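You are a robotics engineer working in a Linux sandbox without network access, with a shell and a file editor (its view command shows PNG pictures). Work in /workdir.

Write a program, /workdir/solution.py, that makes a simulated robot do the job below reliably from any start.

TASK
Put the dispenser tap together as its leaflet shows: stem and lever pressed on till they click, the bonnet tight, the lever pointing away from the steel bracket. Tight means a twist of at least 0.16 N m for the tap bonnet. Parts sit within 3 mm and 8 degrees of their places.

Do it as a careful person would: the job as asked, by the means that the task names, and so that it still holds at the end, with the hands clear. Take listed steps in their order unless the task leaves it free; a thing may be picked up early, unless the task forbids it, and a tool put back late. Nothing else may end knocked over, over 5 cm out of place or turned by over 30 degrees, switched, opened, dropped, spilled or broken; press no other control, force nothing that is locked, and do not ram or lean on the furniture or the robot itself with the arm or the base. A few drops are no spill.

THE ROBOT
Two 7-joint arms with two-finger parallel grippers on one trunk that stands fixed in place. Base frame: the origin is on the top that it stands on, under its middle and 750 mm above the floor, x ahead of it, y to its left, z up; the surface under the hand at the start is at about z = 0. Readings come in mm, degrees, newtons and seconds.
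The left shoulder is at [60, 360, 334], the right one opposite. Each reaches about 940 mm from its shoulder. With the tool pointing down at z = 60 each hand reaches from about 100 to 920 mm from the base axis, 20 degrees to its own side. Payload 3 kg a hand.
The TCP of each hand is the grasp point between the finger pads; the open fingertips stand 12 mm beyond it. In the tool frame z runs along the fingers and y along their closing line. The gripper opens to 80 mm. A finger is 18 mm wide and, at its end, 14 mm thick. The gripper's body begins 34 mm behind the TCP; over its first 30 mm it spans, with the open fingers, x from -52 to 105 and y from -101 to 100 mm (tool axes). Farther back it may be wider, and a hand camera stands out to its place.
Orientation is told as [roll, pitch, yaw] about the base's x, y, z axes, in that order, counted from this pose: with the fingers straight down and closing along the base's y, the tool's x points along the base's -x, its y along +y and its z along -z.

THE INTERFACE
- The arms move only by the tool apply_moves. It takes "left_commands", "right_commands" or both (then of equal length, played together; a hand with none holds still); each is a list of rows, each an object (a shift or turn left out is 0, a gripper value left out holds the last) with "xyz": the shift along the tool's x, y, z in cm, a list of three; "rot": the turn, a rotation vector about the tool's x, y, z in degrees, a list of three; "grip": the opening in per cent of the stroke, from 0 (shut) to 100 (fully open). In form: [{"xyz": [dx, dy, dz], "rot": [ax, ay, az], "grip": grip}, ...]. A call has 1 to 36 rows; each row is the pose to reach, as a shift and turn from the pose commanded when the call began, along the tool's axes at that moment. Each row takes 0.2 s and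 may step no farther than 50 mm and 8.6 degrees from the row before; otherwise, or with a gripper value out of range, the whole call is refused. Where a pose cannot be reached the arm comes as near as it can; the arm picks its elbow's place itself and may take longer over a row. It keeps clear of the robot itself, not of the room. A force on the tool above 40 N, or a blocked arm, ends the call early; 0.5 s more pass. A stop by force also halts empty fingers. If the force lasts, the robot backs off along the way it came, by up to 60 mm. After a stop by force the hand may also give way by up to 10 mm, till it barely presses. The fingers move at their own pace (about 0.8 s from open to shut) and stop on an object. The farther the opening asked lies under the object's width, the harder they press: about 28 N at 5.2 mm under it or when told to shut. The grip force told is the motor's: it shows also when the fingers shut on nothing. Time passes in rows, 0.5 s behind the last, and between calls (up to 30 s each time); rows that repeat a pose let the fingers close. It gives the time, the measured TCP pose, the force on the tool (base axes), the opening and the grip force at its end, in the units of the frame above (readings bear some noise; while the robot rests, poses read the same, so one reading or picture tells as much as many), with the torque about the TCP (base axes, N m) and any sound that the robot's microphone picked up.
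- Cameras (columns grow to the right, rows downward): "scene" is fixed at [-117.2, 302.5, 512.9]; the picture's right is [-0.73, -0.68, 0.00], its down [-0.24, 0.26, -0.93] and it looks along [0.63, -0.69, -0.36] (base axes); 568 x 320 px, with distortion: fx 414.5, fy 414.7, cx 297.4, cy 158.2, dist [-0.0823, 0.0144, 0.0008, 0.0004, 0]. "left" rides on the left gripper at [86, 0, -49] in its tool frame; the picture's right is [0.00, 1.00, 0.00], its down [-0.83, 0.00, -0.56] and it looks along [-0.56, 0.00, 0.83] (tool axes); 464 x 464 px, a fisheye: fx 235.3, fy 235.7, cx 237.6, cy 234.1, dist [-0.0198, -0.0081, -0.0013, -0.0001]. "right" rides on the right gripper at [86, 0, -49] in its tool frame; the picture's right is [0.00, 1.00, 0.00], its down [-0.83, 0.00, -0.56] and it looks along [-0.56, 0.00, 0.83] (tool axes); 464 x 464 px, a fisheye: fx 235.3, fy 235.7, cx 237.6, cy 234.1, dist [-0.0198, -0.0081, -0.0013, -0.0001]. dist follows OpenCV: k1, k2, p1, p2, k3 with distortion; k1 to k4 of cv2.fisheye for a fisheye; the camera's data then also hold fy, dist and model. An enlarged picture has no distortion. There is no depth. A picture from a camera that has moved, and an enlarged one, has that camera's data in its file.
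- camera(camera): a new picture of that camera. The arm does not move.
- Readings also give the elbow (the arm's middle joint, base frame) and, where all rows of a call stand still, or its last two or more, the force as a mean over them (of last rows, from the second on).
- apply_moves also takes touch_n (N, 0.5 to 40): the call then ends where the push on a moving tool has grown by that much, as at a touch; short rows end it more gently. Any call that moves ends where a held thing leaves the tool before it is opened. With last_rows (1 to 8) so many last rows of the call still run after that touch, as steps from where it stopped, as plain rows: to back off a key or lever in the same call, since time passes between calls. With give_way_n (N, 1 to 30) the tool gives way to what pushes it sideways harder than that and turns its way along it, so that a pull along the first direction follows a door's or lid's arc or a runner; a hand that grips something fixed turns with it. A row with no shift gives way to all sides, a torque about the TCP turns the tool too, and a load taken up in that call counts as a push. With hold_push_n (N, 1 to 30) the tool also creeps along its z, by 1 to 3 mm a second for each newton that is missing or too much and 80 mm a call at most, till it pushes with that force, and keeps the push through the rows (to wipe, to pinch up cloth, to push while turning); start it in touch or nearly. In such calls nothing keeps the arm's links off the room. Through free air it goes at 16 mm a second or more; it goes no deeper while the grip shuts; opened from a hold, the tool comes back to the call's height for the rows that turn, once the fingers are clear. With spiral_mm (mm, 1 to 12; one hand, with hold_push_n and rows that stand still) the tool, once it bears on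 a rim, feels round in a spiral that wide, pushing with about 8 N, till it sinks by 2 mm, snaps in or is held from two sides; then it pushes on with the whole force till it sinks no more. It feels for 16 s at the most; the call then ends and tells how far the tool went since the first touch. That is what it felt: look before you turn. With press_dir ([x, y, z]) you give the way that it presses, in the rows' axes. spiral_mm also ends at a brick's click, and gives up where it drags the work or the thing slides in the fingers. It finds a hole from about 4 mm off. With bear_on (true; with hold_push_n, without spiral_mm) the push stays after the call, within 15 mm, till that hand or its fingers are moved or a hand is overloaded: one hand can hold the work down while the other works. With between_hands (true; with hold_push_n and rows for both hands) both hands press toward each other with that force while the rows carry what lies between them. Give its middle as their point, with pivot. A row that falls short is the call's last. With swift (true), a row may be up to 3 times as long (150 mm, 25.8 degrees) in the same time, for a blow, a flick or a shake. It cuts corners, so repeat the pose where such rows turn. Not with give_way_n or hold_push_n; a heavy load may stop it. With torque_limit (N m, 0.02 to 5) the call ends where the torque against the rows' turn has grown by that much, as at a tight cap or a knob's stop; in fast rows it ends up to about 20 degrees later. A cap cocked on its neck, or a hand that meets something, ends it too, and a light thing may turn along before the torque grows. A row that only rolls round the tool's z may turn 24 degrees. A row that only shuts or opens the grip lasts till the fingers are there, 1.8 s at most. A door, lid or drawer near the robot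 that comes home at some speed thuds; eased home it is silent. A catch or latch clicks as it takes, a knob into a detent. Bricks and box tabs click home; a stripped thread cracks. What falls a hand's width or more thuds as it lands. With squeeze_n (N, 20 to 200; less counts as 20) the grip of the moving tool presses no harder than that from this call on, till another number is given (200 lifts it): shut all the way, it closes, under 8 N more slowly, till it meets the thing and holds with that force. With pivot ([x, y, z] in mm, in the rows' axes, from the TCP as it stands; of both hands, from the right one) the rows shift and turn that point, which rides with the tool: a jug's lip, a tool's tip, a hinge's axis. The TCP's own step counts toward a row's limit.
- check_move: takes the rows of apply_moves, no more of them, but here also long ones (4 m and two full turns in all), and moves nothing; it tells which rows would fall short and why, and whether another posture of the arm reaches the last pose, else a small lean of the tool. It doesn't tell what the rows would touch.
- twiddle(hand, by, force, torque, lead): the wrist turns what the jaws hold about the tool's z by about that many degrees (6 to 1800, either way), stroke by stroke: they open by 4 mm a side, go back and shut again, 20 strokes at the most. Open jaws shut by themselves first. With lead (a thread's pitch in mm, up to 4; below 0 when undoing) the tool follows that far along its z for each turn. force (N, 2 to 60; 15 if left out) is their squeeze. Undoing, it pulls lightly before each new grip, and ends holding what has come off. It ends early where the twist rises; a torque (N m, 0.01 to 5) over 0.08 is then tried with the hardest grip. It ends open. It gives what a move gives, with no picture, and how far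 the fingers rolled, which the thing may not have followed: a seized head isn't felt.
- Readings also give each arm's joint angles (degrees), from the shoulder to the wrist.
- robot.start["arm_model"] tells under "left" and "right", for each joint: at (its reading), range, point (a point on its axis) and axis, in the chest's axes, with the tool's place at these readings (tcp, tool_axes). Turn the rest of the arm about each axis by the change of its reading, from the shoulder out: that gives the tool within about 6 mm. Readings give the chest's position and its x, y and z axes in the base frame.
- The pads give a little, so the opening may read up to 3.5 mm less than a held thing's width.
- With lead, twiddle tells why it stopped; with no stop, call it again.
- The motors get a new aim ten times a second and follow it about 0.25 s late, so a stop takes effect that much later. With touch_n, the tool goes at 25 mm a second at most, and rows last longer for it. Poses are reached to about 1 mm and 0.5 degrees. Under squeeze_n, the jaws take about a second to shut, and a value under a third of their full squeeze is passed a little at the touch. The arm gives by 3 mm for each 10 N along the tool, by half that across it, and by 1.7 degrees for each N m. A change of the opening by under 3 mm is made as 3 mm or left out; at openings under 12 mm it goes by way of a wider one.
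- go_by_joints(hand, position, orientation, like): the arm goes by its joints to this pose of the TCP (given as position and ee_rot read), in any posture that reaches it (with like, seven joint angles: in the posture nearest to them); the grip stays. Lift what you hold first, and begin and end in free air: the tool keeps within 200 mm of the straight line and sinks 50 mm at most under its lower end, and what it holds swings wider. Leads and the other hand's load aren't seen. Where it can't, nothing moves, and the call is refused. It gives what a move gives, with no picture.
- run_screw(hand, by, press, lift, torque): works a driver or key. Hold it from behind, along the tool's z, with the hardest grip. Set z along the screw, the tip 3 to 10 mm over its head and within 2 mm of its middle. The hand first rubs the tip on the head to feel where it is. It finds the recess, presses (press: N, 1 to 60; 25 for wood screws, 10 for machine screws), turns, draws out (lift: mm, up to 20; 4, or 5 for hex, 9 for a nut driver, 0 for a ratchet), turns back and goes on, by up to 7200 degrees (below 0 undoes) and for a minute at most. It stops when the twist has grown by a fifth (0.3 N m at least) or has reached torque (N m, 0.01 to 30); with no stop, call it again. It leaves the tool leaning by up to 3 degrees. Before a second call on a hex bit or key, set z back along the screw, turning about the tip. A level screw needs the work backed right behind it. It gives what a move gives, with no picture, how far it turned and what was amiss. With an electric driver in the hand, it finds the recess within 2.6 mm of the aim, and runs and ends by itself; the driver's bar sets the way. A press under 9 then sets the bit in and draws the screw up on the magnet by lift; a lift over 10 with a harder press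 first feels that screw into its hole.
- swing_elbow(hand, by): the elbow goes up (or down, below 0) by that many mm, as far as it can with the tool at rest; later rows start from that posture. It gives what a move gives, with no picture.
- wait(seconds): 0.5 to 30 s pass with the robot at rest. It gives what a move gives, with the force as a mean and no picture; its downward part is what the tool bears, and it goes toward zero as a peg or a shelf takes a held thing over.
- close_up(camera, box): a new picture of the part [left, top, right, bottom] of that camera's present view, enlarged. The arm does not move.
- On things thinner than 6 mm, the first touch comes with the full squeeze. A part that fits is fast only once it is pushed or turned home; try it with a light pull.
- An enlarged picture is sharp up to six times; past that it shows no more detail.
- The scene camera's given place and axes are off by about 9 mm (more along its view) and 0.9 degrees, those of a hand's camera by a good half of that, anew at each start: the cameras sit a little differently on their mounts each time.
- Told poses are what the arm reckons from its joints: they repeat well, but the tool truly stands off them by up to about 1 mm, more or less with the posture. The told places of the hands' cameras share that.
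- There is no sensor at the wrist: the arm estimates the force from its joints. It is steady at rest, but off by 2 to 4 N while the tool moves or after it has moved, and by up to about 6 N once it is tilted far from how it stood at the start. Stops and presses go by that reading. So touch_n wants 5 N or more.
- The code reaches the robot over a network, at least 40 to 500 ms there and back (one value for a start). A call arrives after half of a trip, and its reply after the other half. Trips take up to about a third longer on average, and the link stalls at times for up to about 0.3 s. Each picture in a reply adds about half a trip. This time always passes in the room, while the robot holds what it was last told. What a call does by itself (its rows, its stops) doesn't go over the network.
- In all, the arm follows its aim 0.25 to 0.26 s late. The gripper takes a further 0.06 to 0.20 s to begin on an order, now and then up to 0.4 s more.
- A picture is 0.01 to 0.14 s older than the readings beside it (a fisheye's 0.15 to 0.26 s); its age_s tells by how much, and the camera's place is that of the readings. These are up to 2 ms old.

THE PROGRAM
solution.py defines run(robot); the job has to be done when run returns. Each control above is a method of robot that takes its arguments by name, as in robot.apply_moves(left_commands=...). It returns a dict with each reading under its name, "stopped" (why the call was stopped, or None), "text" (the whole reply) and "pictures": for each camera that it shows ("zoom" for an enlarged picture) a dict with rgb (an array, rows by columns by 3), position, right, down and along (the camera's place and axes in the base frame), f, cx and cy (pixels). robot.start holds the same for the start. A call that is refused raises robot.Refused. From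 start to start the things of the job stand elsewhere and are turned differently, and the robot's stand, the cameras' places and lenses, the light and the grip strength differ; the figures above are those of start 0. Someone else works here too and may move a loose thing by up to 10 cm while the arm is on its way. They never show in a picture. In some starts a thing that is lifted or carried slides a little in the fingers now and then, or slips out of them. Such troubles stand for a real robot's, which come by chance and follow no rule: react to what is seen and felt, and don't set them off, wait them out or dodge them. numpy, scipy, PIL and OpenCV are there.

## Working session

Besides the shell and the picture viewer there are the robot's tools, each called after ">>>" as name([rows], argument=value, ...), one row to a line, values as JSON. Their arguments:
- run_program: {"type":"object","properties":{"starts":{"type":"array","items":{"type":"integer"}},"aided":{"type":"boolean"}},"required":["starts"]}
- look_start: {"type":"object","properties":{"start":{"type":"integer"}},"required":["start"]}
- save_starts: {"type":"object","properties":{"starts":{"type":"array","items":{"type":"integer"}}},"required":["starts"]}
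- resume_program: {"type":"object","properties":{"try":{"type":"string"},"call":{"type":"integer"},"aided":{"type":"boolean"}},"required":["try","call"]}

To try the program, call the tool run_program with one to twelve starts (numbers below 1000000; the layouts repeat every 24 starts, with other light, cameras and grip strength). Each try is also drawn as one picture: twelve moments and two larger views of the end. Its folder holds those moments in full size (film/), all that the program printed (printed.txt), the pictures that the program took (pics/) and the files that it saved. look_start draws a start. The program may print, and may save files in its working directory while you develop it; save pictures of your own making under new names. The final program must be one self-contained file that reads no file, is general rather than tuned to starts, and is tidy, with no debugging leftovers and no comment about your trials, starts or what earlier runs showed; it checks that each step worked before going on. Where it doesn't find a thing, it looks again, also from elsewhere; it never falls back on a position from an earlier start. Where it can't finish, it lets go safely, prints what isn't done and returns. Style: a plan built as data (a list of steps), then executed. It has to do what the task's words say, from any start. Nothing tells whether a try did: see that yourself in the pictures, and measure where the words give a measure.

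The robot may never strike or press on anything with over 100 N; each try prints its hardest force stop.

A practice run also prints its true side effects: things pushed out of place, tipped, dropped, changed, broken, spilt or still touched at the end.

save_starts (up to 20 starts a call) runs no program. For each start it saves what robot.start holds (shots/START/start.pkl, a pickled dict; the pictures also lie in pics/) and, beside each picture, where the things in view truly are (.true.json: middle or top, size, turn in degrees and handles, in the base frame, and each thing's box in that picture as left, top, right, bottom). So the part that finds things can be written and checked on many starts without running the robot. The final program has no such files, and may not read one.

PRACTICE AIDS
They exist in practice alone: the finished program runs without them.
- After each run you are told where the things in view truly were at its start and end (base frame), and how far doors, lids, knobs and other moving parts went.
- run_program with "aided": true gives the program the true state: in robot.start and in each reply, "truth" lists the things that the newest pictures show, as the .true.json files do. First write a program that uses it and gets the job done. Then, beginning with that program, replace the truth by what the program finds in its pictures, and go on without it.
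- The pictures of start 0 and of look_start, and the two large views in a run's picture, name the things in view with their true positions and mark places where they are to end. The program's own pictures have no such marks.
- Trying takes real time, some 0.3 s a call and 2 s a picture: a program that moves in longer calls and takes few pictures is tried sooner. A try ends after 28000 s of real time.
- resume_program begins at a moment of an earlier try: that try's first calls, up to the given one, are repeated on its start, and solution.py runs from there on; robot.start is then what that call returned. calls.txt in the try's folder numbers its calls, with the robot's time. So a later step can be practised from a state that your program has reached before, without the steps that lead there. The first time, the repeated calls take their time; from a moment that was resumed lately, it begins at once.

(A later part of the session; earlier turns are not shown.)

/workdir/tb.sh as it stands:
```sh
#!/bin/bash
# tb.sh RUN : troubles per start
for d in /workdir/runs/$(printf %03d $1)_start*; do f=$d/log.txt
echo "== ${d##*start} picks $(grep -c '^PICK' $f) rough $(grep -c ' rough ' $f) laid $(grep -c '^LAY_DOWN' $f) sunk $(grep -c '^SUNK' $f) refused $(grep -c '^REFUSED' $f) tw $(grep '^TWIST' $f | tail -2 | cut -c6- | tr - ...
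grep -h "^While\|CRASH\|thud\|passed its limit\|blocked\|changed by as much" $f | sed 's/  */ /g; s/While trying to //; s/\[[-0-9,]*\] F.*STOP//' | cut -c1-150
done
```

>>> run_program(starts=[200,201,202,203,204,205,206,207,208,209,210,211])

```text
start 200: the program ran to its end; ended at 633 s after 443 calls; force stops 0; side effects: none; picture: runs/061_start200/film.png
truly, at the start (base frame, mm): seal cup middle [218.0, -575.0, 10.0], turned -53.0 degrees; tap spring middle [513.0, -416.0, 6.0], turned 151.0 degrees; valve stem middle [435.0, -292.0, 6.0], turned 148.0 degrees; tap bonnet middle [294.0, -358.0, 10.0], turned 75.0 degrees; blue tap lever middle [374.0, -502.0, 20.0], turned 19.0 degrees; mill spindle middle [403.0, -95.0, 68.0], turned -90.0 degrees; spring collar middle [403.0, -41.0, 18.0], turned -90.0 degrees; tap parts board middle [348.0, -495.0, 13.0], turned -90.0 degrees; mill spring middle [403.0, 13.0, 20.0], turned -90.0 degrees; domed nut middle [346.0, -98.0, 23.0], turned -90.0 degrees; thumb nut middle [346.0, -44.0, 21.0], turned -90.0 degrees; grind ring middle [406.0, 67.0, 21.0], turned -90.0 degrees; thumb nut middle [346.0, 9.0, 21.0], turned -90.0 degrees; mill parts board middle [348.0, -15.0, 11.0], turned -90.0 degrees; crank knob middle [290.0, -70.0, 29.0], turned -90.0 degrees; dispenser tap leaflet middle [645.0, -400.0, 133.0], turned -89.0 degrees
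truly, at the end (base frame, mm): tap spring middle [339.0, -314.0, 74.0], turned 121.0 degrees; valve stem middle [339.0, -315.0, 77.0], turned -79.0 degrees; tap bonnet middle [338.0, -315.0, 73.0], turned 52.0 degrees; blue tap lever middle [323.0, -315.0, 93.0], turned -90.0 degrees; mill spindle middle [403.0, -95.0, 68.0], turned -90.0 degrees; domed nut middle [346.0, -98.0, 23.0], turned -90.0 degrees; crank knob middle [290.0, -70.0, 29.0], turned -90.0 degrees; hand mill leaflet middle [642.0, 230.0, 133.0], turned -90.0 degrees; thumb nut middle [346.0, -44.0, 21.0], turned -90.0 degrees; spring collar middle [403.0, -41.0, 18.0], turned -90.0 degrees; mill parts board middle [348.0, -15.0, 11.0], turned -90.0 degrees; thumb nut middle [346.0, 9.0, 21.0], turned -90.0 degrees; mill spring middle [403.0, 13.0, 20.0], turned -90.0 degrees; tap parts board middle [348.0, -495.0, 13.0], turned -90.0 degrees; mill case middle [333.0, 200.0, 69.0], turned -90.0 degrees; mill crank middle [288.0, 31.0, 25.0], turned -90.0 degrees
The tap is assembled.

start 201: the program ran to its end; ended at 715 s after 473 calls; force stops 0; side effects: none; picture: runs/061_start201/film.png
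truly, at the start (base frame, mm): seal cup middle [447.0, -576.0, 10.0], turned -83.0 degrees; tap spring middle [268.0, -531.0, 20.0], turned -52.0 degrees; valve stem middle [458.0, -460.0, 6.0], turned 1.0 degrees; tap bonnet middle [178.0, -600.0, 10.0], turned 75.0 degrees; blue tap lever middle [321.0, -579.0, 16.0], turned 80.0 degrees; dispenser tap leaflet middle [635.0, -456.0, 133.0], turned -92.0 degrees; hand mill leaflet middle [642.0, 130.0, 133.0], turned -90.0 degrees; grind ring middle [406.0, -33.0, 21.0], turned -90.0 degrees; mill spring middle [403.0, -87.0, 20.0], turned -90.0 degrees; mill spindle middle [403.0, -195.0, 68.0], turned -90.0 degrees; cone burr middle [342.0, -35.0, 23.0], turned -90.0 degrees; mill case middle [333.0, 100.0, 69.0], turned -90.0 degrees; thumb nut middle [346.0, -91.0, 21.0], turned -90.0 degrees; spring collar middle [403.0, -141.0, 18.0], turned -90.0 degrees; thumb nut middle [346.0, -144.0, 21.0], turned -90.0 degrees; mill parts board middle [348.0, -115.0, 11.0], turned -90.0 degrees
truly, at the end (base frame, mm): seal cup middle [339.0, -415.0, 56.0], turned 112.0 degrees; valve stem middle [339.0, -415.0, 77.0], turned -130.0 degrees; tap bonnet middle [338.0, -415.0, 73.0], turned -67.0 degrees; blue tap lever middle [323.0, -415.0, 93.0], turned -89.0 degrees; mill spindle middle [403.0, -195.0, 68.0], turned -90.0 degrees; domed nut middle [346.0, -198.0, 23.0], turned -90.0 degrees; crank knob middle [290.0, -170.0, 29.0], turned -90.0 degrees; thumb nut middle [346.0, -144.0, 21.0], turned -90.0 degrees; spring collar middle [403.0, -141.0, 18.0], turned -90.0 degrees; thumb nut middle [346.0, -91.0, 21.0], turned -90.0 degrees; mill parts board middle [348.0, -115.0, 11.0], turned -90.0 degrees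; mill spring middle [403.0, -87.0, 20.0], turned -90.0 degrees; mill crank middle [288.0, -69.0, 25.0], turned -90.0 degrees; cone burr middle [342.0, -35.0, 23.0], turned -90.0 degrees; hand mill leaflet middle [642.0, 130.0, 133.0], turned -90.0 degrees; grind ring middle [406.0, -33.0, 21.0], turned -90.0 degrees
The tap is assembled.

start 202: the program ran to its end; ended at 632 s after 452 calls; force stops 0; side effects: none; picture: runs/061_start202/film.png
truly, at the start (base frame, mm): seal cup middle [298.0, -503.0, 10.0], turned 128.0 degrees; tap spring middle [318.0, -339.0, 20.0], turned -43.0 degrees; valve stem middle [157.0, -232.0, 6.0], turned 133.0 degrees; tap bonnet middle [235.0, -441.0, 10.0], turned 28.0 degrees; blue tap lever middle [420.0, -439.0, 6.0], turned 169.0 degrees; dispenser tap leaflet middle [581.0, -241.0, 133.0], turned -82.0 degrees; mill spindle middle [403.0, 5.0, 68.0], turned -90.0 degrees; tap parts board middle [357.0, -377.0, 13.0], turned -99.0 degrees; spring collar middle [403.0, 59.0, 18.0], turned -90.0 degrees; mill spring middle [403.0, 113.0, 20.0], turned -90.0 degrees; domed nut middle [346.0, 2.0, 23.0], turned -90.0 degrees; thumb nut middle [346.0, 56.0, 21.0], turned -90.0 degrees; grind ring middle [406.0, 167.0, 21.0], turned -90.0 degrees; thumb nut middle [346.0, 109.0, 21.0], turned -90.0 degrees; mill parts board middle [348.0, 85.0, 11.0], turned -90.0 degrees; crank knob middle [290.0, 30.0, 29.0], turned -90.0 degrees
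truly, at the end (base frame, mm): tap spring middle [337.0, -215.0, 74.0], turned 32.0 degrees; tap bonnet middle [338.0, -215.0, 73.0], turned 45.0 degrees; blue tap lever middle [322.0, -215.0, 93.0], turned -91.0 degrees; dispenser tap leaflet middle [581.0, -241.0, 133.0], turned -82.0 degrees; tap parts board middle [357.0, -377.0, 13.0], turned -99.0 degrees; hand mill leaflet middle [642.0, 330.0, 133.0], turned -90.0 degrees; mill spindle middle [403.0, 5.0, 68.0], turned -90.0 degrees; domed nut middle [346.0, 2.0, 23.0], turned -90.0 degrees; crank knob middle [290.0, 30.0, 29.0], turned -90.0 degrees; mill case middle [333.0, 300.0, 69.0], turned -90.0 degrees; grind ring middle [406.0, 167.0, 21.0], turned -90.0 degrees; mill spring middle [403.0, 113.0, 20.0], turned -90.0 degrees; thumb nut middle [346.0, 56.0, 21.0], turned -90.0 degrees; cone burr middle [342.0, 165.0, 23.0], turned -90.0 degrees; spring collar middle [403.0, 59.0, 18.0], turned -90.0 degrees; thumb nut middle [346.0, 109.0, 21.0], turned -90.0 degrees
The tap is assembled.

start 203: the program ran to its end; ended at 678 s after 478 calls; force stops 0; side effects: none; picture: runs/061_start203/film.png
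truly, at the start (base frame, mm): seal cup middle [241.0, -334.0, 10.0], turned -15.0 degrees; tap spring middle [223.0, -575.0, 20.0], turned -99.0 degrees; valve stem middle [462.0, -468.0, 6.0], turned -64.0 degrees; tap bonnet middle [338.0, -361.0, 12.0], turned 70.0 degrees; blue tap lever middle [455.0, -524.0, 6.0], turned 66.0 degrees; dispenser tap leaflet middle [623.0, -368.0, 133.0], turned -85.0 degrees; mill spindle middle [403.0, -95.0, 68.0], turned -90.0 degrees; spring collar middle [403.0, -41.0, 18.0], turned -90.0 degrees; mill spring middle [403.0, 13.0, 20.0], turned -90.0 degrees; grind ring middle [406.0, 67.0, 21.0], turned -90.0 degrees; thumb nut middle [346.0, -44.0, 21.0], turned -90.0 degrees; domed nut middle [346.0, -98.0, 23.0], turned -90.0 degrees; thumb nut middle [346.0, 9.0, 21.0], turned -90.0 degrees; tap parts board middle [248.0, -503.0, 13.0], turned -65.0 degrees; mill parts board middle [348.0, -15.0, 11.0], turned -90.0 degrees; cone burr middle [342.0, 65.0, 23.0], turned -90.0 degrees
truly, at the end (base frame, mm): seal cup middle [339.0, -315.0, 56.0], turned -85.0 degrees; valve stem middle [339.0, -315.0, 77.0], turned -81.0 degrees; tap bonnet middle [338.0, -315.0, 73.0], turned 99.0 degrees; blue tap lever middle [323.0, -315.0, 93.0], turned -90.0 degrees; mill spindle middle [403.0, -95.0, 68.0], turned -90.0 degrees; domed nut middle [346.0, -98.0, 23.0], turned -90.0 degrees; crank knob middle [290.0, -70.0, 29.0], turned -90.0 degrees; hand mill leaflet middle [642.0, 230.0, 133.0], turned -90.0 degrees; thumb nut middle [346.0, -44.0, 21.0], turned -90.0 degrees; spring collar middle [403.0, -41.0, 18.0], turned -90.0 degrees; mill parts board middle [348.0, -15.0, 11.0], turned -90.0 degrees; dispenser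 tap leaflet middle [623.0, -368.0, 133.0], turned -85.0 degrees; thumb nut middle [346.0, 9.0, 21.0], turned -90.0 degrees; mill spring middle [403.0, 13.0, 20.0], turned -90.0 degrees; mill case middle [333.0, 200.0, 69.0], turned -90.0 degrees; mill crank middle [288.0, 31.0, 25.0], turned -90.0 degrees
The tap is assembled.

start 204: the program ran to its end; ended at 1009 s after 686 calls; force stops 0; side effects: none; picture: runs/061_start204/film.png
truly, at the start (base frame, mm): seal cup middle [405.0, -179.0, 10.0], turned -180.0 degrees; tap spring middle [231.0, -212.0, 6.0], turned 132.0 degrees; valve stem middle [490.0, -363.0, 6.0], turned -100.0 degrees; tap bonnet middle [402.0, -428.0, 19.0], turned 159.0 degrees; blue tap lever middle [262.0, -459.0, 10.0], turned 97.0 degrees; dispenser tap leaflet middle [636.0, -307.0, 133.0], turned -91.0 degrees; mill spindle middle [403.0, 5.0, 68.0], turned -90.0 degrees; tap parts board middle [331.0, -433.0, 13.0], turned -89.0 degrees; spring collar middle [403.0, 59.0, 18.0], turned -90.0 degrees; domed nut middle [346.0, 2.0, 23.0], turned -90.0 degrees; mill spring middle [403.0, 113.0, 20.0], turned -90.0 degrees; thumb nut middle [346.0, 56.0, 21.0], turned -90.0 degrees; mill parts board middle [348.0, 85.0, 11.0], turned -90.0 degrees; crank knob middle [290.0, 30.0, 29.0], turned -90.0 degrees; thumb nut middle [346.0, 109.0, 21.0], turned -90.0 degrees; grind ring middle [406.0, 167.0, 21.0], turned -90.0 degrees
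truly, at the end (base frame, mm): seal cup middle [338.0, -215.0, 56.0], turned -146.0 degrees; tap spring middle [231.0, -212.0, 6.0], turned 132.0 degrees; valve stem middle [338.0, -207.0, 85.0], turned 56.0 degrees; tap bonnet middle [402.0, -428.0, 19.0], turned 159.0 degrees; blue tap lever middle [262.0, -459.0, 10.0], turned 97.0 degrees; hand mill leaflet middle [642.0, 330.0, 133.0], turned -90.0 degrees; mill spindle middle [403.0, 5.0, 68.0], turned -90.0 degrees; tap parts board middle [331.0, -433.0, 13.0], turned -89.0 degrees; dispenser tap leaflet middle [636.0, -307.0, 133.0], turned -91.0 degrees; domed nut middle [346.0, 2.0, 23.0], turned -90.0 degrees; crank knob middle [290.0, 30.0, 29.0], turned -90.0 degrees; mill case middle [333.0, 300.0, 69.0], turned -90.0 degrees; grind ring middle [406.0, 167.0, 21.0], turned -90.0 degrees; mill spring middle [403.0, 113.0, 20.0], turned -90.0 degrees; thumb nut middle [346.0, 56.0, 21.0], turned -90.0 degrees; cone burr middle [342.0, 165.0, 23.0], turned -90.0 degrees
Not done: put the stem into the seal cup; press the stem till it clicks; put the spring over the stem; put the bonnet on the body; screw the bonnet tight; put the lever on the stem, pointing away from the bracket; press the lever till it clicks

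start 205: the program ran to its end; ended at 771 s after 529 calls; force stops 0; side effects: none; picture: runs/061_start205/film.png
truly, at the start (base frame, mm): seal cup middle [236.0, -264.0, 10.0], turned -133.0 degrees; tap spring middle [300.0, -515.0, 6.0], turned -139.0 degrees; valve stem middle [412.0, -242.0, 6.0], turned 175.0 degrees; tap bonnet middle [439.0, -496.0, 10.0], turned -41.0 degrees; blue tap lever middle [258.0, -411.0, 6.0], turned -116.0 degrees; mill spindle middle [403.0, 5.0, 68.0], turned -90.0 degrees; dispenser tap leaflet middle [596.0, -290.0, 133.0], turned -94.0 degrees; spring collar middle [403.0, 59.0, 18.0], turned -90.0 degrees; tap parts board middle [348.0, -395.0, 13.0], turned -90.0 degrees; domed nut middle [346.0, 2.0, 23.0], turned -90.0 degrees; mill spring middle [403.0, 113.0, 20.0], turned -90.0 degrees; thumb nut middle [346.0, 56.0, 21.0], turned -90.0 degrees; thumb nut middle [346.0, 109.0, 21.0], turned -90.0 degrees; mill parts board middle [348.0, 85.0, 11.0], turned -90.0 degrees; grind ring middle [406.0, 167.0, 21.0], turned -90.0 degrees; crank knob middle [290.0, 30.0, 29.0], turned -90.0 degrees
truly, at the end (base frame, mm): valve stem middle [339.0, -215.0, 77.0], turned -101.0 degrees; tap bonnet middle [338.0, -215.0, 73.0], turned 3.0 degrees; blue tap lever middle [323.0, -215.0, 93.0], turned -89.0 degrees; tap parts board middle [348.0, -395.0, 13.0], turned -90.0 degrees; dispenser tap leaflet middle [596.0, -290.0, 133.0], turned -94.0 degrees; hand mill leaflet middle [642.0, 330.0, 133.0], turned -90.0 degrees; mill spindle middle [403.0, 5.0, 68.0], turned -90.0 degrees; domed nut middle [346.0, 2.0, 23.0], turned -90.0 degrees; crank knob middle [290.0, 30.0, 29.0], turned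 -90.0 degrees; mill case middle [333.0, 300.0, 69.0], turned -90.0 degrees; grind ring middle [406.0, 167.0, 21.0], turned -90.0 degrees; mill spring middle [403.0, 113.0, 20.0], turned -90.0 degrees; thumb nut middle [346.0, 56.0, 21.0], turned -90.0 degrees; cone burr middle [342.0, 165.0, 23.0], turned -90.0 degrees; spring collar middle [403.0, 59.0, 18.0], turned -90.0 degrees; thumb nut middle [346.0, 109.0, 21.0], turned -90.0 degrees
The tap is assembled.

start 206: the program ran to its end; ended at 595 s after 428 calls; force stops 0; side effects: none; picture: runs/061_start206/film.png
truly, at the start (base frame, mm): seal cup middle [372.0, -508.0, 10.0], turned -160.0 degrees; tap spring middle [263.0, -251.0, 6.0], turned 86.0 degrees; valve stem middle [252.0, -431.0, 6.0], turned -59.0 degrees; tap bonnet middle [242.0, -340.0, 10.0], turned 165.0 degrees; blue tap lever middle [448.0, -470.0, 6.0], turned 165.0 degrees; mill spindle middle [403.0, 5.0, 68.0], turned -90.0 degrees; tap parts board middle [371.0, -384.0, 13.0], turned -84.0 degrees; spring collar middle [403.0, 59.0, 18.0], turned -90.0 degrees; mill spring middle [403.0, 113.0, 20.0], turned -90.0 degrees; dispenser tap leaflet middle [610.0, -320.0, 133.0], turned -90.0 degrees; hand mill leaflet middle [642.0, 330.0, 133.0], turned -90.0 degrees; grind ring middle [406.0, 167.0, 21.0], turned -90.0 degrees; domed nut middle [346.0, 2.0, 23.0], turned -90.0 degrees; thumb nut middle [346.0, 56.0, 21.0], turned -90.0 degrees; thumb nut middle [346.0, 109.0, 21.0], turned -90.0 degrees; mill parts board middle [348.0, 85.0, 11.0], turned -90.0 degrees
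truly, at the end (base frame, mm): tap bonnet middle [338.0, -215.0, 73.0], turned -60.0 degrees; blue tap lever middle [323.0, -215.0, 93.0], turned -90.0 degrees; tap parts board middle [371.0, -384.0, 13.0], turned -84.0 degrees; hand mill leaflet middle [642.0, 330.0, 133.0], turned -90.0 degrees; dispenser tap leaflet middle [610.0, -320.0, 133.0], turned -90.0 degrees; mill spindle middle [403.0, 5.0, 68.0], turned -90.0 degrees; domed nut middle [346.0, 2.0, 23.0], turned -90.0 degrees; crank knob middle [290.0, 30.0, 29.0], turned -90.0 degrees; mill case middle [333.0, 300.0, 69.0], turned -90.0 degrees; grind ring middle [406.0, 167.0, 21.0], turned -90.0 degrees; mill spring middle [403.0, 113.0, 20.0], turned -90.0 degrees; cone burr middle [342.0, 165.0, 23.0], turned -90.0 degrees; thumb nut middle [346.0, 56.0, 21.0], turned -90.0 degrees; spring collar middle [403.0, 59.0, 18.0], turned -90.0 degrees; thumb nut middle [346.0, 109.0, 21.0], turned -90.0 degrees
The tap is assembled.

start 207: the program ran to its end; ended at 731 s after 439 calls; force stops 0; side effects: none; picture: runs/061_start207/film.png
truly, at the start (base frame, mm): seal cup middle [417.0, -382.0, 10.0], turned 98.0 degrees; tap spring middle [452.0, -232.0, 6.0], turned 79.0 degrees; valve stem middle [448.0, -270.0, 6.0], turned -126.0 degrees; tap bonnet middle [389.0, -504.0, 10.0], turned 6.0 degrees; blue tap lever middle [228.0, -359.0, 20.0], turned 47.0 degrees; mill spindle middle [403.0, 5.0, 68.0], turned -90.0 degrees; tap parts board middle [254.0, -369.0, 13.0], turned -115.0 degrees; spring collar middle [403.0, 59.0, 18.0], turned -90.0 degrees; domed nut middle [346.0, 2.0, 23.0], turned -90.0 degrees; thumb nut middle [346.0, 56.0, 21.0], turned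 -90.0 degrees; mill spring middle [403.0, 113.0, 20.0], turned -90.0 degrees; crank knob middle [290.0, 30.0, 29.0], turned -90.0 degrees; thumb nut middle [346.0, 109.0, 21.0], turned -90.0 degrees; dispenser tap leaflet middle [629.0, -257.0, 133.0], turned -88.0 degrees; mill parts board middle [348.0, 85.0, 11.0], turned -90.0 degrees; grind ring middle [406.0, 167.0, 21.0], turned -90.0 degrees
truly, at the end (base frame, mm): seal cup middle [338.0, -215.0, 56.0], turned 114.0 degrees; tap spring middle [338.0, -216.0, 74.0], turned 56.0 degrees; valve stem middle [338.0, -215.0, 77.0], turned -99.0 degrees; tap bonnet middle [338.0, -215.0, 73.0], turned 82.0 degrees; blue tap lever middle [323.0, -215.0, 93.0], turned -90.0 degrees; tap parts board middle [254.0, -369.0, 13.0], turned -115.0 degrees; hand mill leaflet middle [642.0, 330.0, 133.0], turned -90.0 degrees; mill spindle middle [403.0, 5.0, 68.0], turned -90.0 degrees; dispenser tap leaflet middle [629.0, -257.0, 133.0], turned -88.0 degrees; domed nut middle [346.0, 2.0, 23.0], turned -90.0 degrees; crank knob middle [290.0, 30.0, 29.0], turned -90.0 degrees; mill case middle [333.0, 300.0, 69.0], turned -90.0 degrees; grind ring middle [406.0, 167.0, 21.0], turned -90.0 degrees; mill spring middle [403.0, 113.0, 20.0], turned -90.0 degrees; thumb nut middle [346.0, 56.0, 21.0], turned -90.0 degrees; cone burr middle [342.0, 165.0, 23.0], turned -90.0 degrees
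The tap is assembled.

start 208: the program ran to its end; ended at 953 s after 673 calls; force stops 0; side effects: none; picture: runs/061_start208/film.png
truly, at the start (base frame, mm): seal cup middle [279.0, -174.0, 10.0], turned 60.0 degrees; tap spring middle [449.0, -449.0, 6.0], turned 170.0 degrees; valve stem middle [401.0, -292.0, 6.0], turned -19.0 degrees; tap bonnet middle [209.0, -291.0, 24.0], turned -17.0 degrees; blue tap lever middle [442.0, -391.0, 6.0], turned -46.0 degrees; mill spindle middle [403.0, 5.0, 68.0], turned -90.0 degrees; dispenser tap leaflet middle [616.0, -295.0, 133.0], turned -87.0 degrees; tap parts board middle [254.0, -356.0, 13.0], turned -82.0 degrees; spring collar middle [403.0, 59.0, 18.0], turned -90.0 degrees; domed nut middle [346.0, 2.0, 23.0], turned -90.0 degrees; thumb nut middle [346.0, 56.0, 21.0], turned -90.0 degrees; mill spring middle [403.0, 113.0, 20.0], turned -90.0 degrees; crank knob middle [290.0, 30.0, 29.0], turned -90.0 degrees; mill parts board middle [348.0, 85.0, 11.0], turned -90.0 degrees; thumb nut middle [346.0, 109.0, 21.0], turned -90.0 degrees; grind ring middle [406.0, 167.0, 21.0], turned -90.0 degrees
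truly, at the end (base frame, mm): seal cup middle [338.0, -215.0, 56.0], turned 6.0 degrees; tap spring middle [338.0, -215.0, 74.0], turned 154.0 degrees; valve stem middle [338.0, -215.0, 77.0], turned -72.0 degrees; tap bonnet middle [338.0, -215.0, 73.0], turned 125.0 degrees; blue tap lever middle [323.0, -215.0, 93.0], turned -90.0 degrees; tap parts board middle [254.0, -356.0, 13.0], turned -82.0 degrees; hand mill leaflet middle [642.0, 330.0, 133.0], turned -90.0 degrees; dispenser tap leaflet middle [616.0, -295.0, 133.0], turned -87.0 degrees; mill spindle middle [403.0, 5.0, 68.0], turned -90.0 degrees; domed nut middle [346.0, 2.0, 23.0], turned -90.0 degrees; crank knob middle [290.0, 30.0, 29.0], turned -90.0 degrees; mill case middle [333.0, 300.0, 69.0], turned -90.0 degrees; grind ring middle [406.0, 167.0, 21.0], turned -90.0 degrees; mill spring middle [403.0, 113.0, 20.0], turned -90.0 degrees; thumb nut middle [346.0, 56.0, 21.0], turned -90.0 degrees; cone burr middle [342.0, 165.0, 23.0], turned -90.0 degrees
The tap is assembled.

start 209: the program ran to its end; ended at 574 s after 477 calls; force stops 0; side effects: none; picture: runs/061_start209/film.png
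truly, at the start (base frame, mm): seal cup middle [376.0, -460.0, 10.0], turned 117.0 degrees; tap spring middle [477.0, -285.0, 6.0], turned 28.0 degrees; valve stem middle [341.0, -501.0, 6.0], turned 27.0 degrees; tap bonnet middle [339.0, -337.0, 10.0], turned -163.0 degrees; blue tap lever middle [293.0, -436.0, 10.0], turned 169.0 degrees; tap parts board middle [253.0, -354.0, 13.0], turned -61.0 degrees; dispenser tap leaflet middle [621.0, -243.0, 133.0], turned -89.0 degrees; mill spindle middle [403.0, 5.0, 68.0], turned -90.0 degrees; spring collar middle [403.0, 59.0, 18.0], turned -90.0 degrees; mill spring middle [403.0, 113.0, 20.0], turned -90.0 degrees; hand mill leaflet middle [642.0, 330.0, 133.0], turned -90.0 degrees; grind ring middle [406.0, 167.0, 21.0], turned -90.0 degrees
truly, at the end (base frame, mm): seal cup middle [338.0, -215.0, 56.0], turned 168.0 degrees; tap spring middle [337.0, -216.0, 74.0], turned -107.0 degrees; tap bonnet middle [338.0, -215.0, 73.0], turned -178.0 degrees; blue tap lever middle [322.0, -215.0, 93.0], turned -90.0 degrees; tap parts board middle [253.0, -354.0, 13.0], turned -61.0 degrees; hand mill leaflet middle [642.0, 330.0, 133.0], turned -90.0 degrees; dispenser tap leaflet middle [621.0, -243.0, 133.0], turned -89.0 degrees; mill spindle middle [403.0, 5.0, 68.0], turned -90.0 degrees; domed nut middle [346.0, 2.0, 23.0], turned -90.0 degrees; crank knob middle [290.0, 30.0, 29.0], turned -90.0 degrees; mill case middle [333.0, 300.0, 69.0], turned -90.0 degrees; grind ring middle [406.0, 167.0, 21.0], turned -90.0 degrees; mill spring middle [403.0, 113.0, 20.0], turned -90.0 degrees; thumb nut middle [346.0, 56.0, 21.0], turned -90.0 degrees; cone burr middle [342.0, 165.0, 23.0], turned -90.0 degrees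; spring collar middle [403.0, 59.0, 18.0], turned -90.0 degrees
The tap is assembled.

start 210: the program ran to its end; ended at 711 s after 423 calls; force stops 0; side effects: none; picture: runs/061_start210/film.png
truly, at the start (base frame, mm): seal cup middle [416.0, -250.0, 10.0], turned 121.0 degrees; tap spring middle [452.0, -306.0, 6.0], turned 17.0 degrees; valve stem middle [502.0, -493.0, 6.0], turned -42.0 degrees; tap bonnet middle [455.0, -356.0, 10.0], turned 55.0 degrees; blue tap lever middle [394.0, -483.0, 10.0], turned -170.0 degrees; mill spindle middle [403.0, 5.0, 68.0], turned -90.0 degrees; tap parts board middle [348.0, -395.0, 13.0], turned -90.0 degrees; dispenser tap leaflet middle [601.0, -229.0, 133.0], turned -88.0 degrees; spring collar middle [403.0, 59.0, 18.0], turned -90.0 degrees; mill spring middle [403.0, 113.0, 20.0], turned -90.0 degrees; domed nut middle [346.0, 2.0, 23.0], turned -90.0 degrees; thumb nut middle [346.0, 56.0, 21.0], turned -90.0 degrees; grind ring middle [406.0, 167.0, 21.0], turned -90.0 degrees; thumb nut middle [346.0, 109.0, 21.0], turned -90.0 degrees; mill parts board middle [348.0, 85.0, 11.0], turned -90.0 degrees; crank knob middle [290.0, 30.0, 29.0], turned -90.0 degrees
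truly, at the end (base frame, mm): seal cup middle [339.0, -215.0, 56.0], turned 139.0 degrees; tap spring middle [339.0, -214.0, 74.0], turned -157.0 degrees; valve stem middle [339.0, -215.0, 77.0], turned -43.0 degrees; tap bonnet middle [338.0, -215.0, 73.0], turned -72.0 degrees; blue tap lever middle [323.0, -215.0, 93.0], turned -90.0 degrees; tap parts board middle [348.0, -395.0, 13.0], turned -90.0 degrees; dispenser tap leaflet middle [601.0, -229.0, 133.0], turned -88.0 degrees; hand mill leaflet middle [642.0, 330.0, 133.0], turned -90.0 degrees; mill spindle middle [403.0, 5.0, 68.0], turned -90.0 degrees; domed nut middle [346.0, 2.0, 23.0], turned -90.0 degrees; crank knob middle [290.0, 30.0, 29.0], turned -90.0 degrees; mill case middle [333.0, 300.0, 69.0], turned -90.0 degrees; grind ring middle [406.0, 167.0, 21.0], turned -90.0 degrees; mill spring middle [403.0, 113.0, 20.0], turned -90.0 degrees; thumb nut middle [346.0, 56.0, 21.0], turned -90.0 degrees; cone burr middle [342.0, 165.0, 23.0], turned -90.0 degrees
The tap is assembled.

start 211: the program ran to its end; ended at 782 s after 464 calls; force stops 0; side effects: none; picture: runs/061_start211/film.png
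truly, at the start (base frame, mm): seal cup middle [223.0, -265.0, 10.0], turned 140.0 degrees; valve stem middle [217.0, -522.0, 6.0], turned -17.0 degrees; tap bonnet middle [420.0, -424.0, 10.0], turned -34.0 degrees; blue tap lever middle [256.0, -604.0, 6.0], turned 140.0 degrees; hand mill leaflet middle [592.0, 230.0, 133.0], turned -90.0 degrees; mill spindle middle [353.0, -95.0, 68.0], turned -90.0 degrees; dispenser tap leaflet middle [567.0, -390.0, 133.0], turned -91.0 degrees; tap parts board middle [310.0, -490.0, 13.0], turned -88.0 degrees; mill spring middle [353.0, 13.0, 20.0], turned -90.0 degrees; spring collar middle [353.0, -41.0, 18.0], turned -90.0 degrees; grind ring middle [356.0, 67.0, 21.0], turned -90.0 degrees; thumb nut middle [296.0, -44.0, 21.0], turned -90.0 degrees; thumb nut middle [296.0, 9.0, 21.0], turned -90.0 degrees; domed nut middle [296.0, -98.0, 23.0], turned -90.0 degrees; mill parts board middle [298.0, -15.0, 11.0], turned -90.0 degrees; cone burr middle [292.0, 65.0, 23.0], turned -90.0 degrees
truly, at the end (base frame, mm): tap bonnet middle [288.0, -315.0, 73.0], turned 94.0 degrees; blue tap lever middle [273.0, -315.0, 93.0], turned -90.0 degrees; mill spindle middle [353.0, -95.0, 68.0], turned -90.0 degrees; domed nut middle [296.0, -98.0, 23.0], turned -90.0 degrees; hand mill leaflet middle [592.0, 230.0, 133.0], turned -90.0 degrees; crank knob middle [240.0, -70.0, 29.0], turned -90.0 degrees; dispenser tap leaflet middle [567.0, -390.0, 133.0], turned -91.0 degrees; thumb nut middle [296.0, -44.0, 21.0], turned -90.0 degrees; spring collar middle [353.0, -41.0, 18.0], turned -90.0 degrees; mill parts board middle [298.0, -15.0, 11.0], turned -90.0 degrees; thumb nut middle [296.0, 9.0, 21.0], turned -90.0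 degrees; mill spring middle [353.0, 13.0, 20.0], turned -90.0 degrees; tap parts board middle [309.0, -485.0, 13.0], turned -90.0 degrees; mill crank middle [238.0, 31.0, 25.0], turned -90.0 degrees; mill case middle [283.0, 200.0, 69.0], turned -90.0 degrees; ring burr middle [373.0, 355.0, 9.0], turned -90.0 degrees
The tap is assembled.
```

```bash
cd /workdir && ls && ./tb.sh 61 2>&1 | head -60
```

```text
__pycache__
ba.py
ba2.py
bd.py
cand.py
cand2.py
candA.py
candB.py
candC.py
cases43.pkl
coil.py
dbg.py
dbg_c.py
dbg_r.py
dev.py
e1.py
e2.py
e3.py
e4.py
e5.py
e6.py
e7.py
ed.py
ex1.py
ex2.py
ex3.py
ex4.py
ex5.py
ex6.py
ex7.py
ex8.py
ex9.py
exS.py
exl.py
exlib.py
exp_post.py
f13.py
final_a.py
final_b.py
final_c.py
geo.py
hard43.pkl
lf.sh
lg.sh
lib0.py
mk.sh
mont.py
new.py
o1.txt
o2.txt
o43a.txt
o43b.txt
o47a.txt
o47b.txt
o47n.txt
o47o.txt
o_a.txt
o_b.txt
ov.py
p_ref.py
padfit.py
padfit2.py
pics
r32.sh
route18.pkl
rt
runs
s149.pkl
shapefit.py
shots
solution.py
src
src_v1
src_v2
src_v3
src_v4
src_v5
src_v6
src_v7
st.py
start0
t1.py
t10.py
t11.py
t12.py
t13.py
t13b.py
t14.py
t15.py
t16.py
t17.py
t18.py
t19.py
t2.py
t20.py
t21.py
t22.py
t23.py
t24.py
t25.py
t26.py
t27.py
t28.py
t29.py
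t3.py
t30.py
t31.py
t32.py
t33.py
t4.py
t40.py
t41.py
t42.py
t43.py
t44.py
t45.py
t46.py
t47.py
t48.py
t49.py
t5.py
t50.py
t51.py
t52.py
t53.py
t54.py
t6.py
t7.py
t8.py
t9.py
tab.py
tb.sh
tc.py
tc2.py
tc3.py
tc4.py
tdrag.py
tprobe.py
v
vf.py
== 200 picks 5 rough 0 laid 0 sunk 7 refused 3 tw  0.34 0.10 END call 440 cpu 48
== 201 picks 6 rough 0 laid 1 sunk 7 refused 2 tw  0.39 0.11 END call 471 cpu 98
== 202 picks 5 rough 0 laid 0 sunk 7 refused 3 tw  0.42 0.07 END call 449 cpu 51
== 203 picks 8 rough 0 laid 1 sunk 7 refused 1 tw  0.34 -0.03 END call 477 cpu 81
#97 t133 ap 3 tou=7 [ 378.5 -454.1 17.4]  stopped in row 3 : the force on the tool changed by as much as was ask 
#98 t134 ap 2 tou=7 [ 378.3 -454.2 17.3]  stopped in row 2 : the force on the tool changed by as much as was ask 
put the bonnet on the body: the bonnet is not in the fingers
== 204 picks 20 rough 0 laid 1 sunk 3 refused 0 tw  END call 686 cpu 2570
find the tap and its parts: the fingers do not show as they should
put the seal cup into the body: the seal cup is not where it was
#169 t229 ap 3 tou=7 [473. -98.8 14.7]  stopped in row 3 : the force on the tool changed by as much as was ask 
#170 t230 ap 2 tou=7 [473. -98.9 14.6]  stopped in row 2 : the force on the tool changed by as much as was ask 
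put the stem into the seal cup: the stem is not in the fingers
put the stem into the seal cup: the stem does not sit in the tap
put the stem into the seal cup: the hand has no room round the stem
put the stem into the seal cup: the hand has no room round the stem
put the stem into the seal cup: the hand has no room round the stem
put the stem into the seal cup: the hand has no room round the stem
put the stem into the seal cup: the hand has no room round the stem
put the stem into the seal cup: the hand has no room round the stem
put the stem into the seal cup: the hand has no room round the stem
put the stem into the seal cup: the hand has no room round the stem
put the stem into the seal cup: the hand has no room round the stem
put the stem into the seal cup: the hand has no room round the stem
put the stem into the seal cup: the hand has no room round the stem
put the stem into the seal cup: the hand has no room round the stem
== 205 picks 7 rough 2 laid 2 sunk 7 refused 3 tw  0.34 -0.01 END call 526 cpu 135
#479 t707 ap 3 tou=7 [ 269.2 -417.5 25.7]  stopped in row 3 : the force on the tool changed by as much as was ask 
== 206 picks 6 rough 1 laid 1 sunk 8 refused 1 tw  0.42 -0.03 END call 427 cpu 77
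== 207 picks 5 rough 0 laid 0 sunk 7 refused 0 tw  0.26 -0.10 END call 439 cpu 52
== 208 picks 9 rough 0 laid 2 sunk 9 refused 1 tw  0.69 0.23 END call 672 cpu 212
put the lever on the stem, pointing away from the bracket: the lever is not in the fingers
put the lever on the stem, pointing away from the bracket: the lever is not in the fingers
put the lever on the stem, pointing away from the bracket: the lever is not in the fingers
put the lever on the stem, pointing away from the bracket: the lever does not sit in the tap
== 209 picks 6 rough 0 laid 0 sunk 7 refused 3 tw  0.40 0.05 END call 474 cpu 56
put the lever on the stem, pointing away from the bracket: the lever is not in the fingers
== 210 picks 6 rough 1 laid 1 sunk 7 refused 3 tw  0.40 -0.02 END call 420 cpu 70
== 211 picks 6 rough 0 laid 1 sunk 7 refused 2 tw  0.55 0.06 END call 462 cpu 90
```

```bash
cd /workdir && ls runs/061_start204 | head -80; wc runs/061_start204/log.txt; cat runs/061_start204/printed.txt | head -40; wc -l src/*
```

```text
calls.txt
film
film.png
log.txt
o000.jpg
o000.pkl
o001.jpg
o001.pkl
o002.jpg
o002.pkl
o003.jpg
o003.pkl
o004.jpg
o004.pkl
o005.jpg
o005.pkl
o006.jpg
o006.pkl
o007.jpg
o007.pkl
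o008.jpg
o008.pkl
o009.jpg
o009.pkl
o010.jpg
o010.pkl
o011.jpg
o011.pkl
o012.jpg
o012.pkl
o013.jpg
o013.pkl
o014.jpg
o014.pkl
o015.jpg
o015.pkl
o016.jpg
o016.pkl
o017.jpg
o017.pkl
o018.jpg
o018.pkl
o019.jpg
o019.pkl
o020.jpg
o020.pkl
o021.jpg
o021.pkl
o022.jpg
o022.pkl
o023.jpg
o023.pkl
o024.jpg
o024.pkl
pics
printed.txt
solution.py
state0.pkl
state138.pkl
state3.pkl
state65.pkl
state684.pkl
  440  7259 37541 runs/061_start204/log.txt
Not done: put the stem into the seal cup; press the stem till it clicks; put the spring over the stem; put the bonnet on the body; screw the bonnet tight; put the lever on the stem, pointing away from the bracket; press the lever till it clicks
   187 src/a_core.py
   168 src/b_models.py
   194 src/c_vision.py
    86 src/d_kinematics.py
   102 src/e_collision.py
    97 src/g_arm.py
    69 src/h_eye.py
   427 src/i_survey.py
   445 src/j_plan.py
   444 src/k_hand.py
    37 src/l_job.py
  2256 total
```

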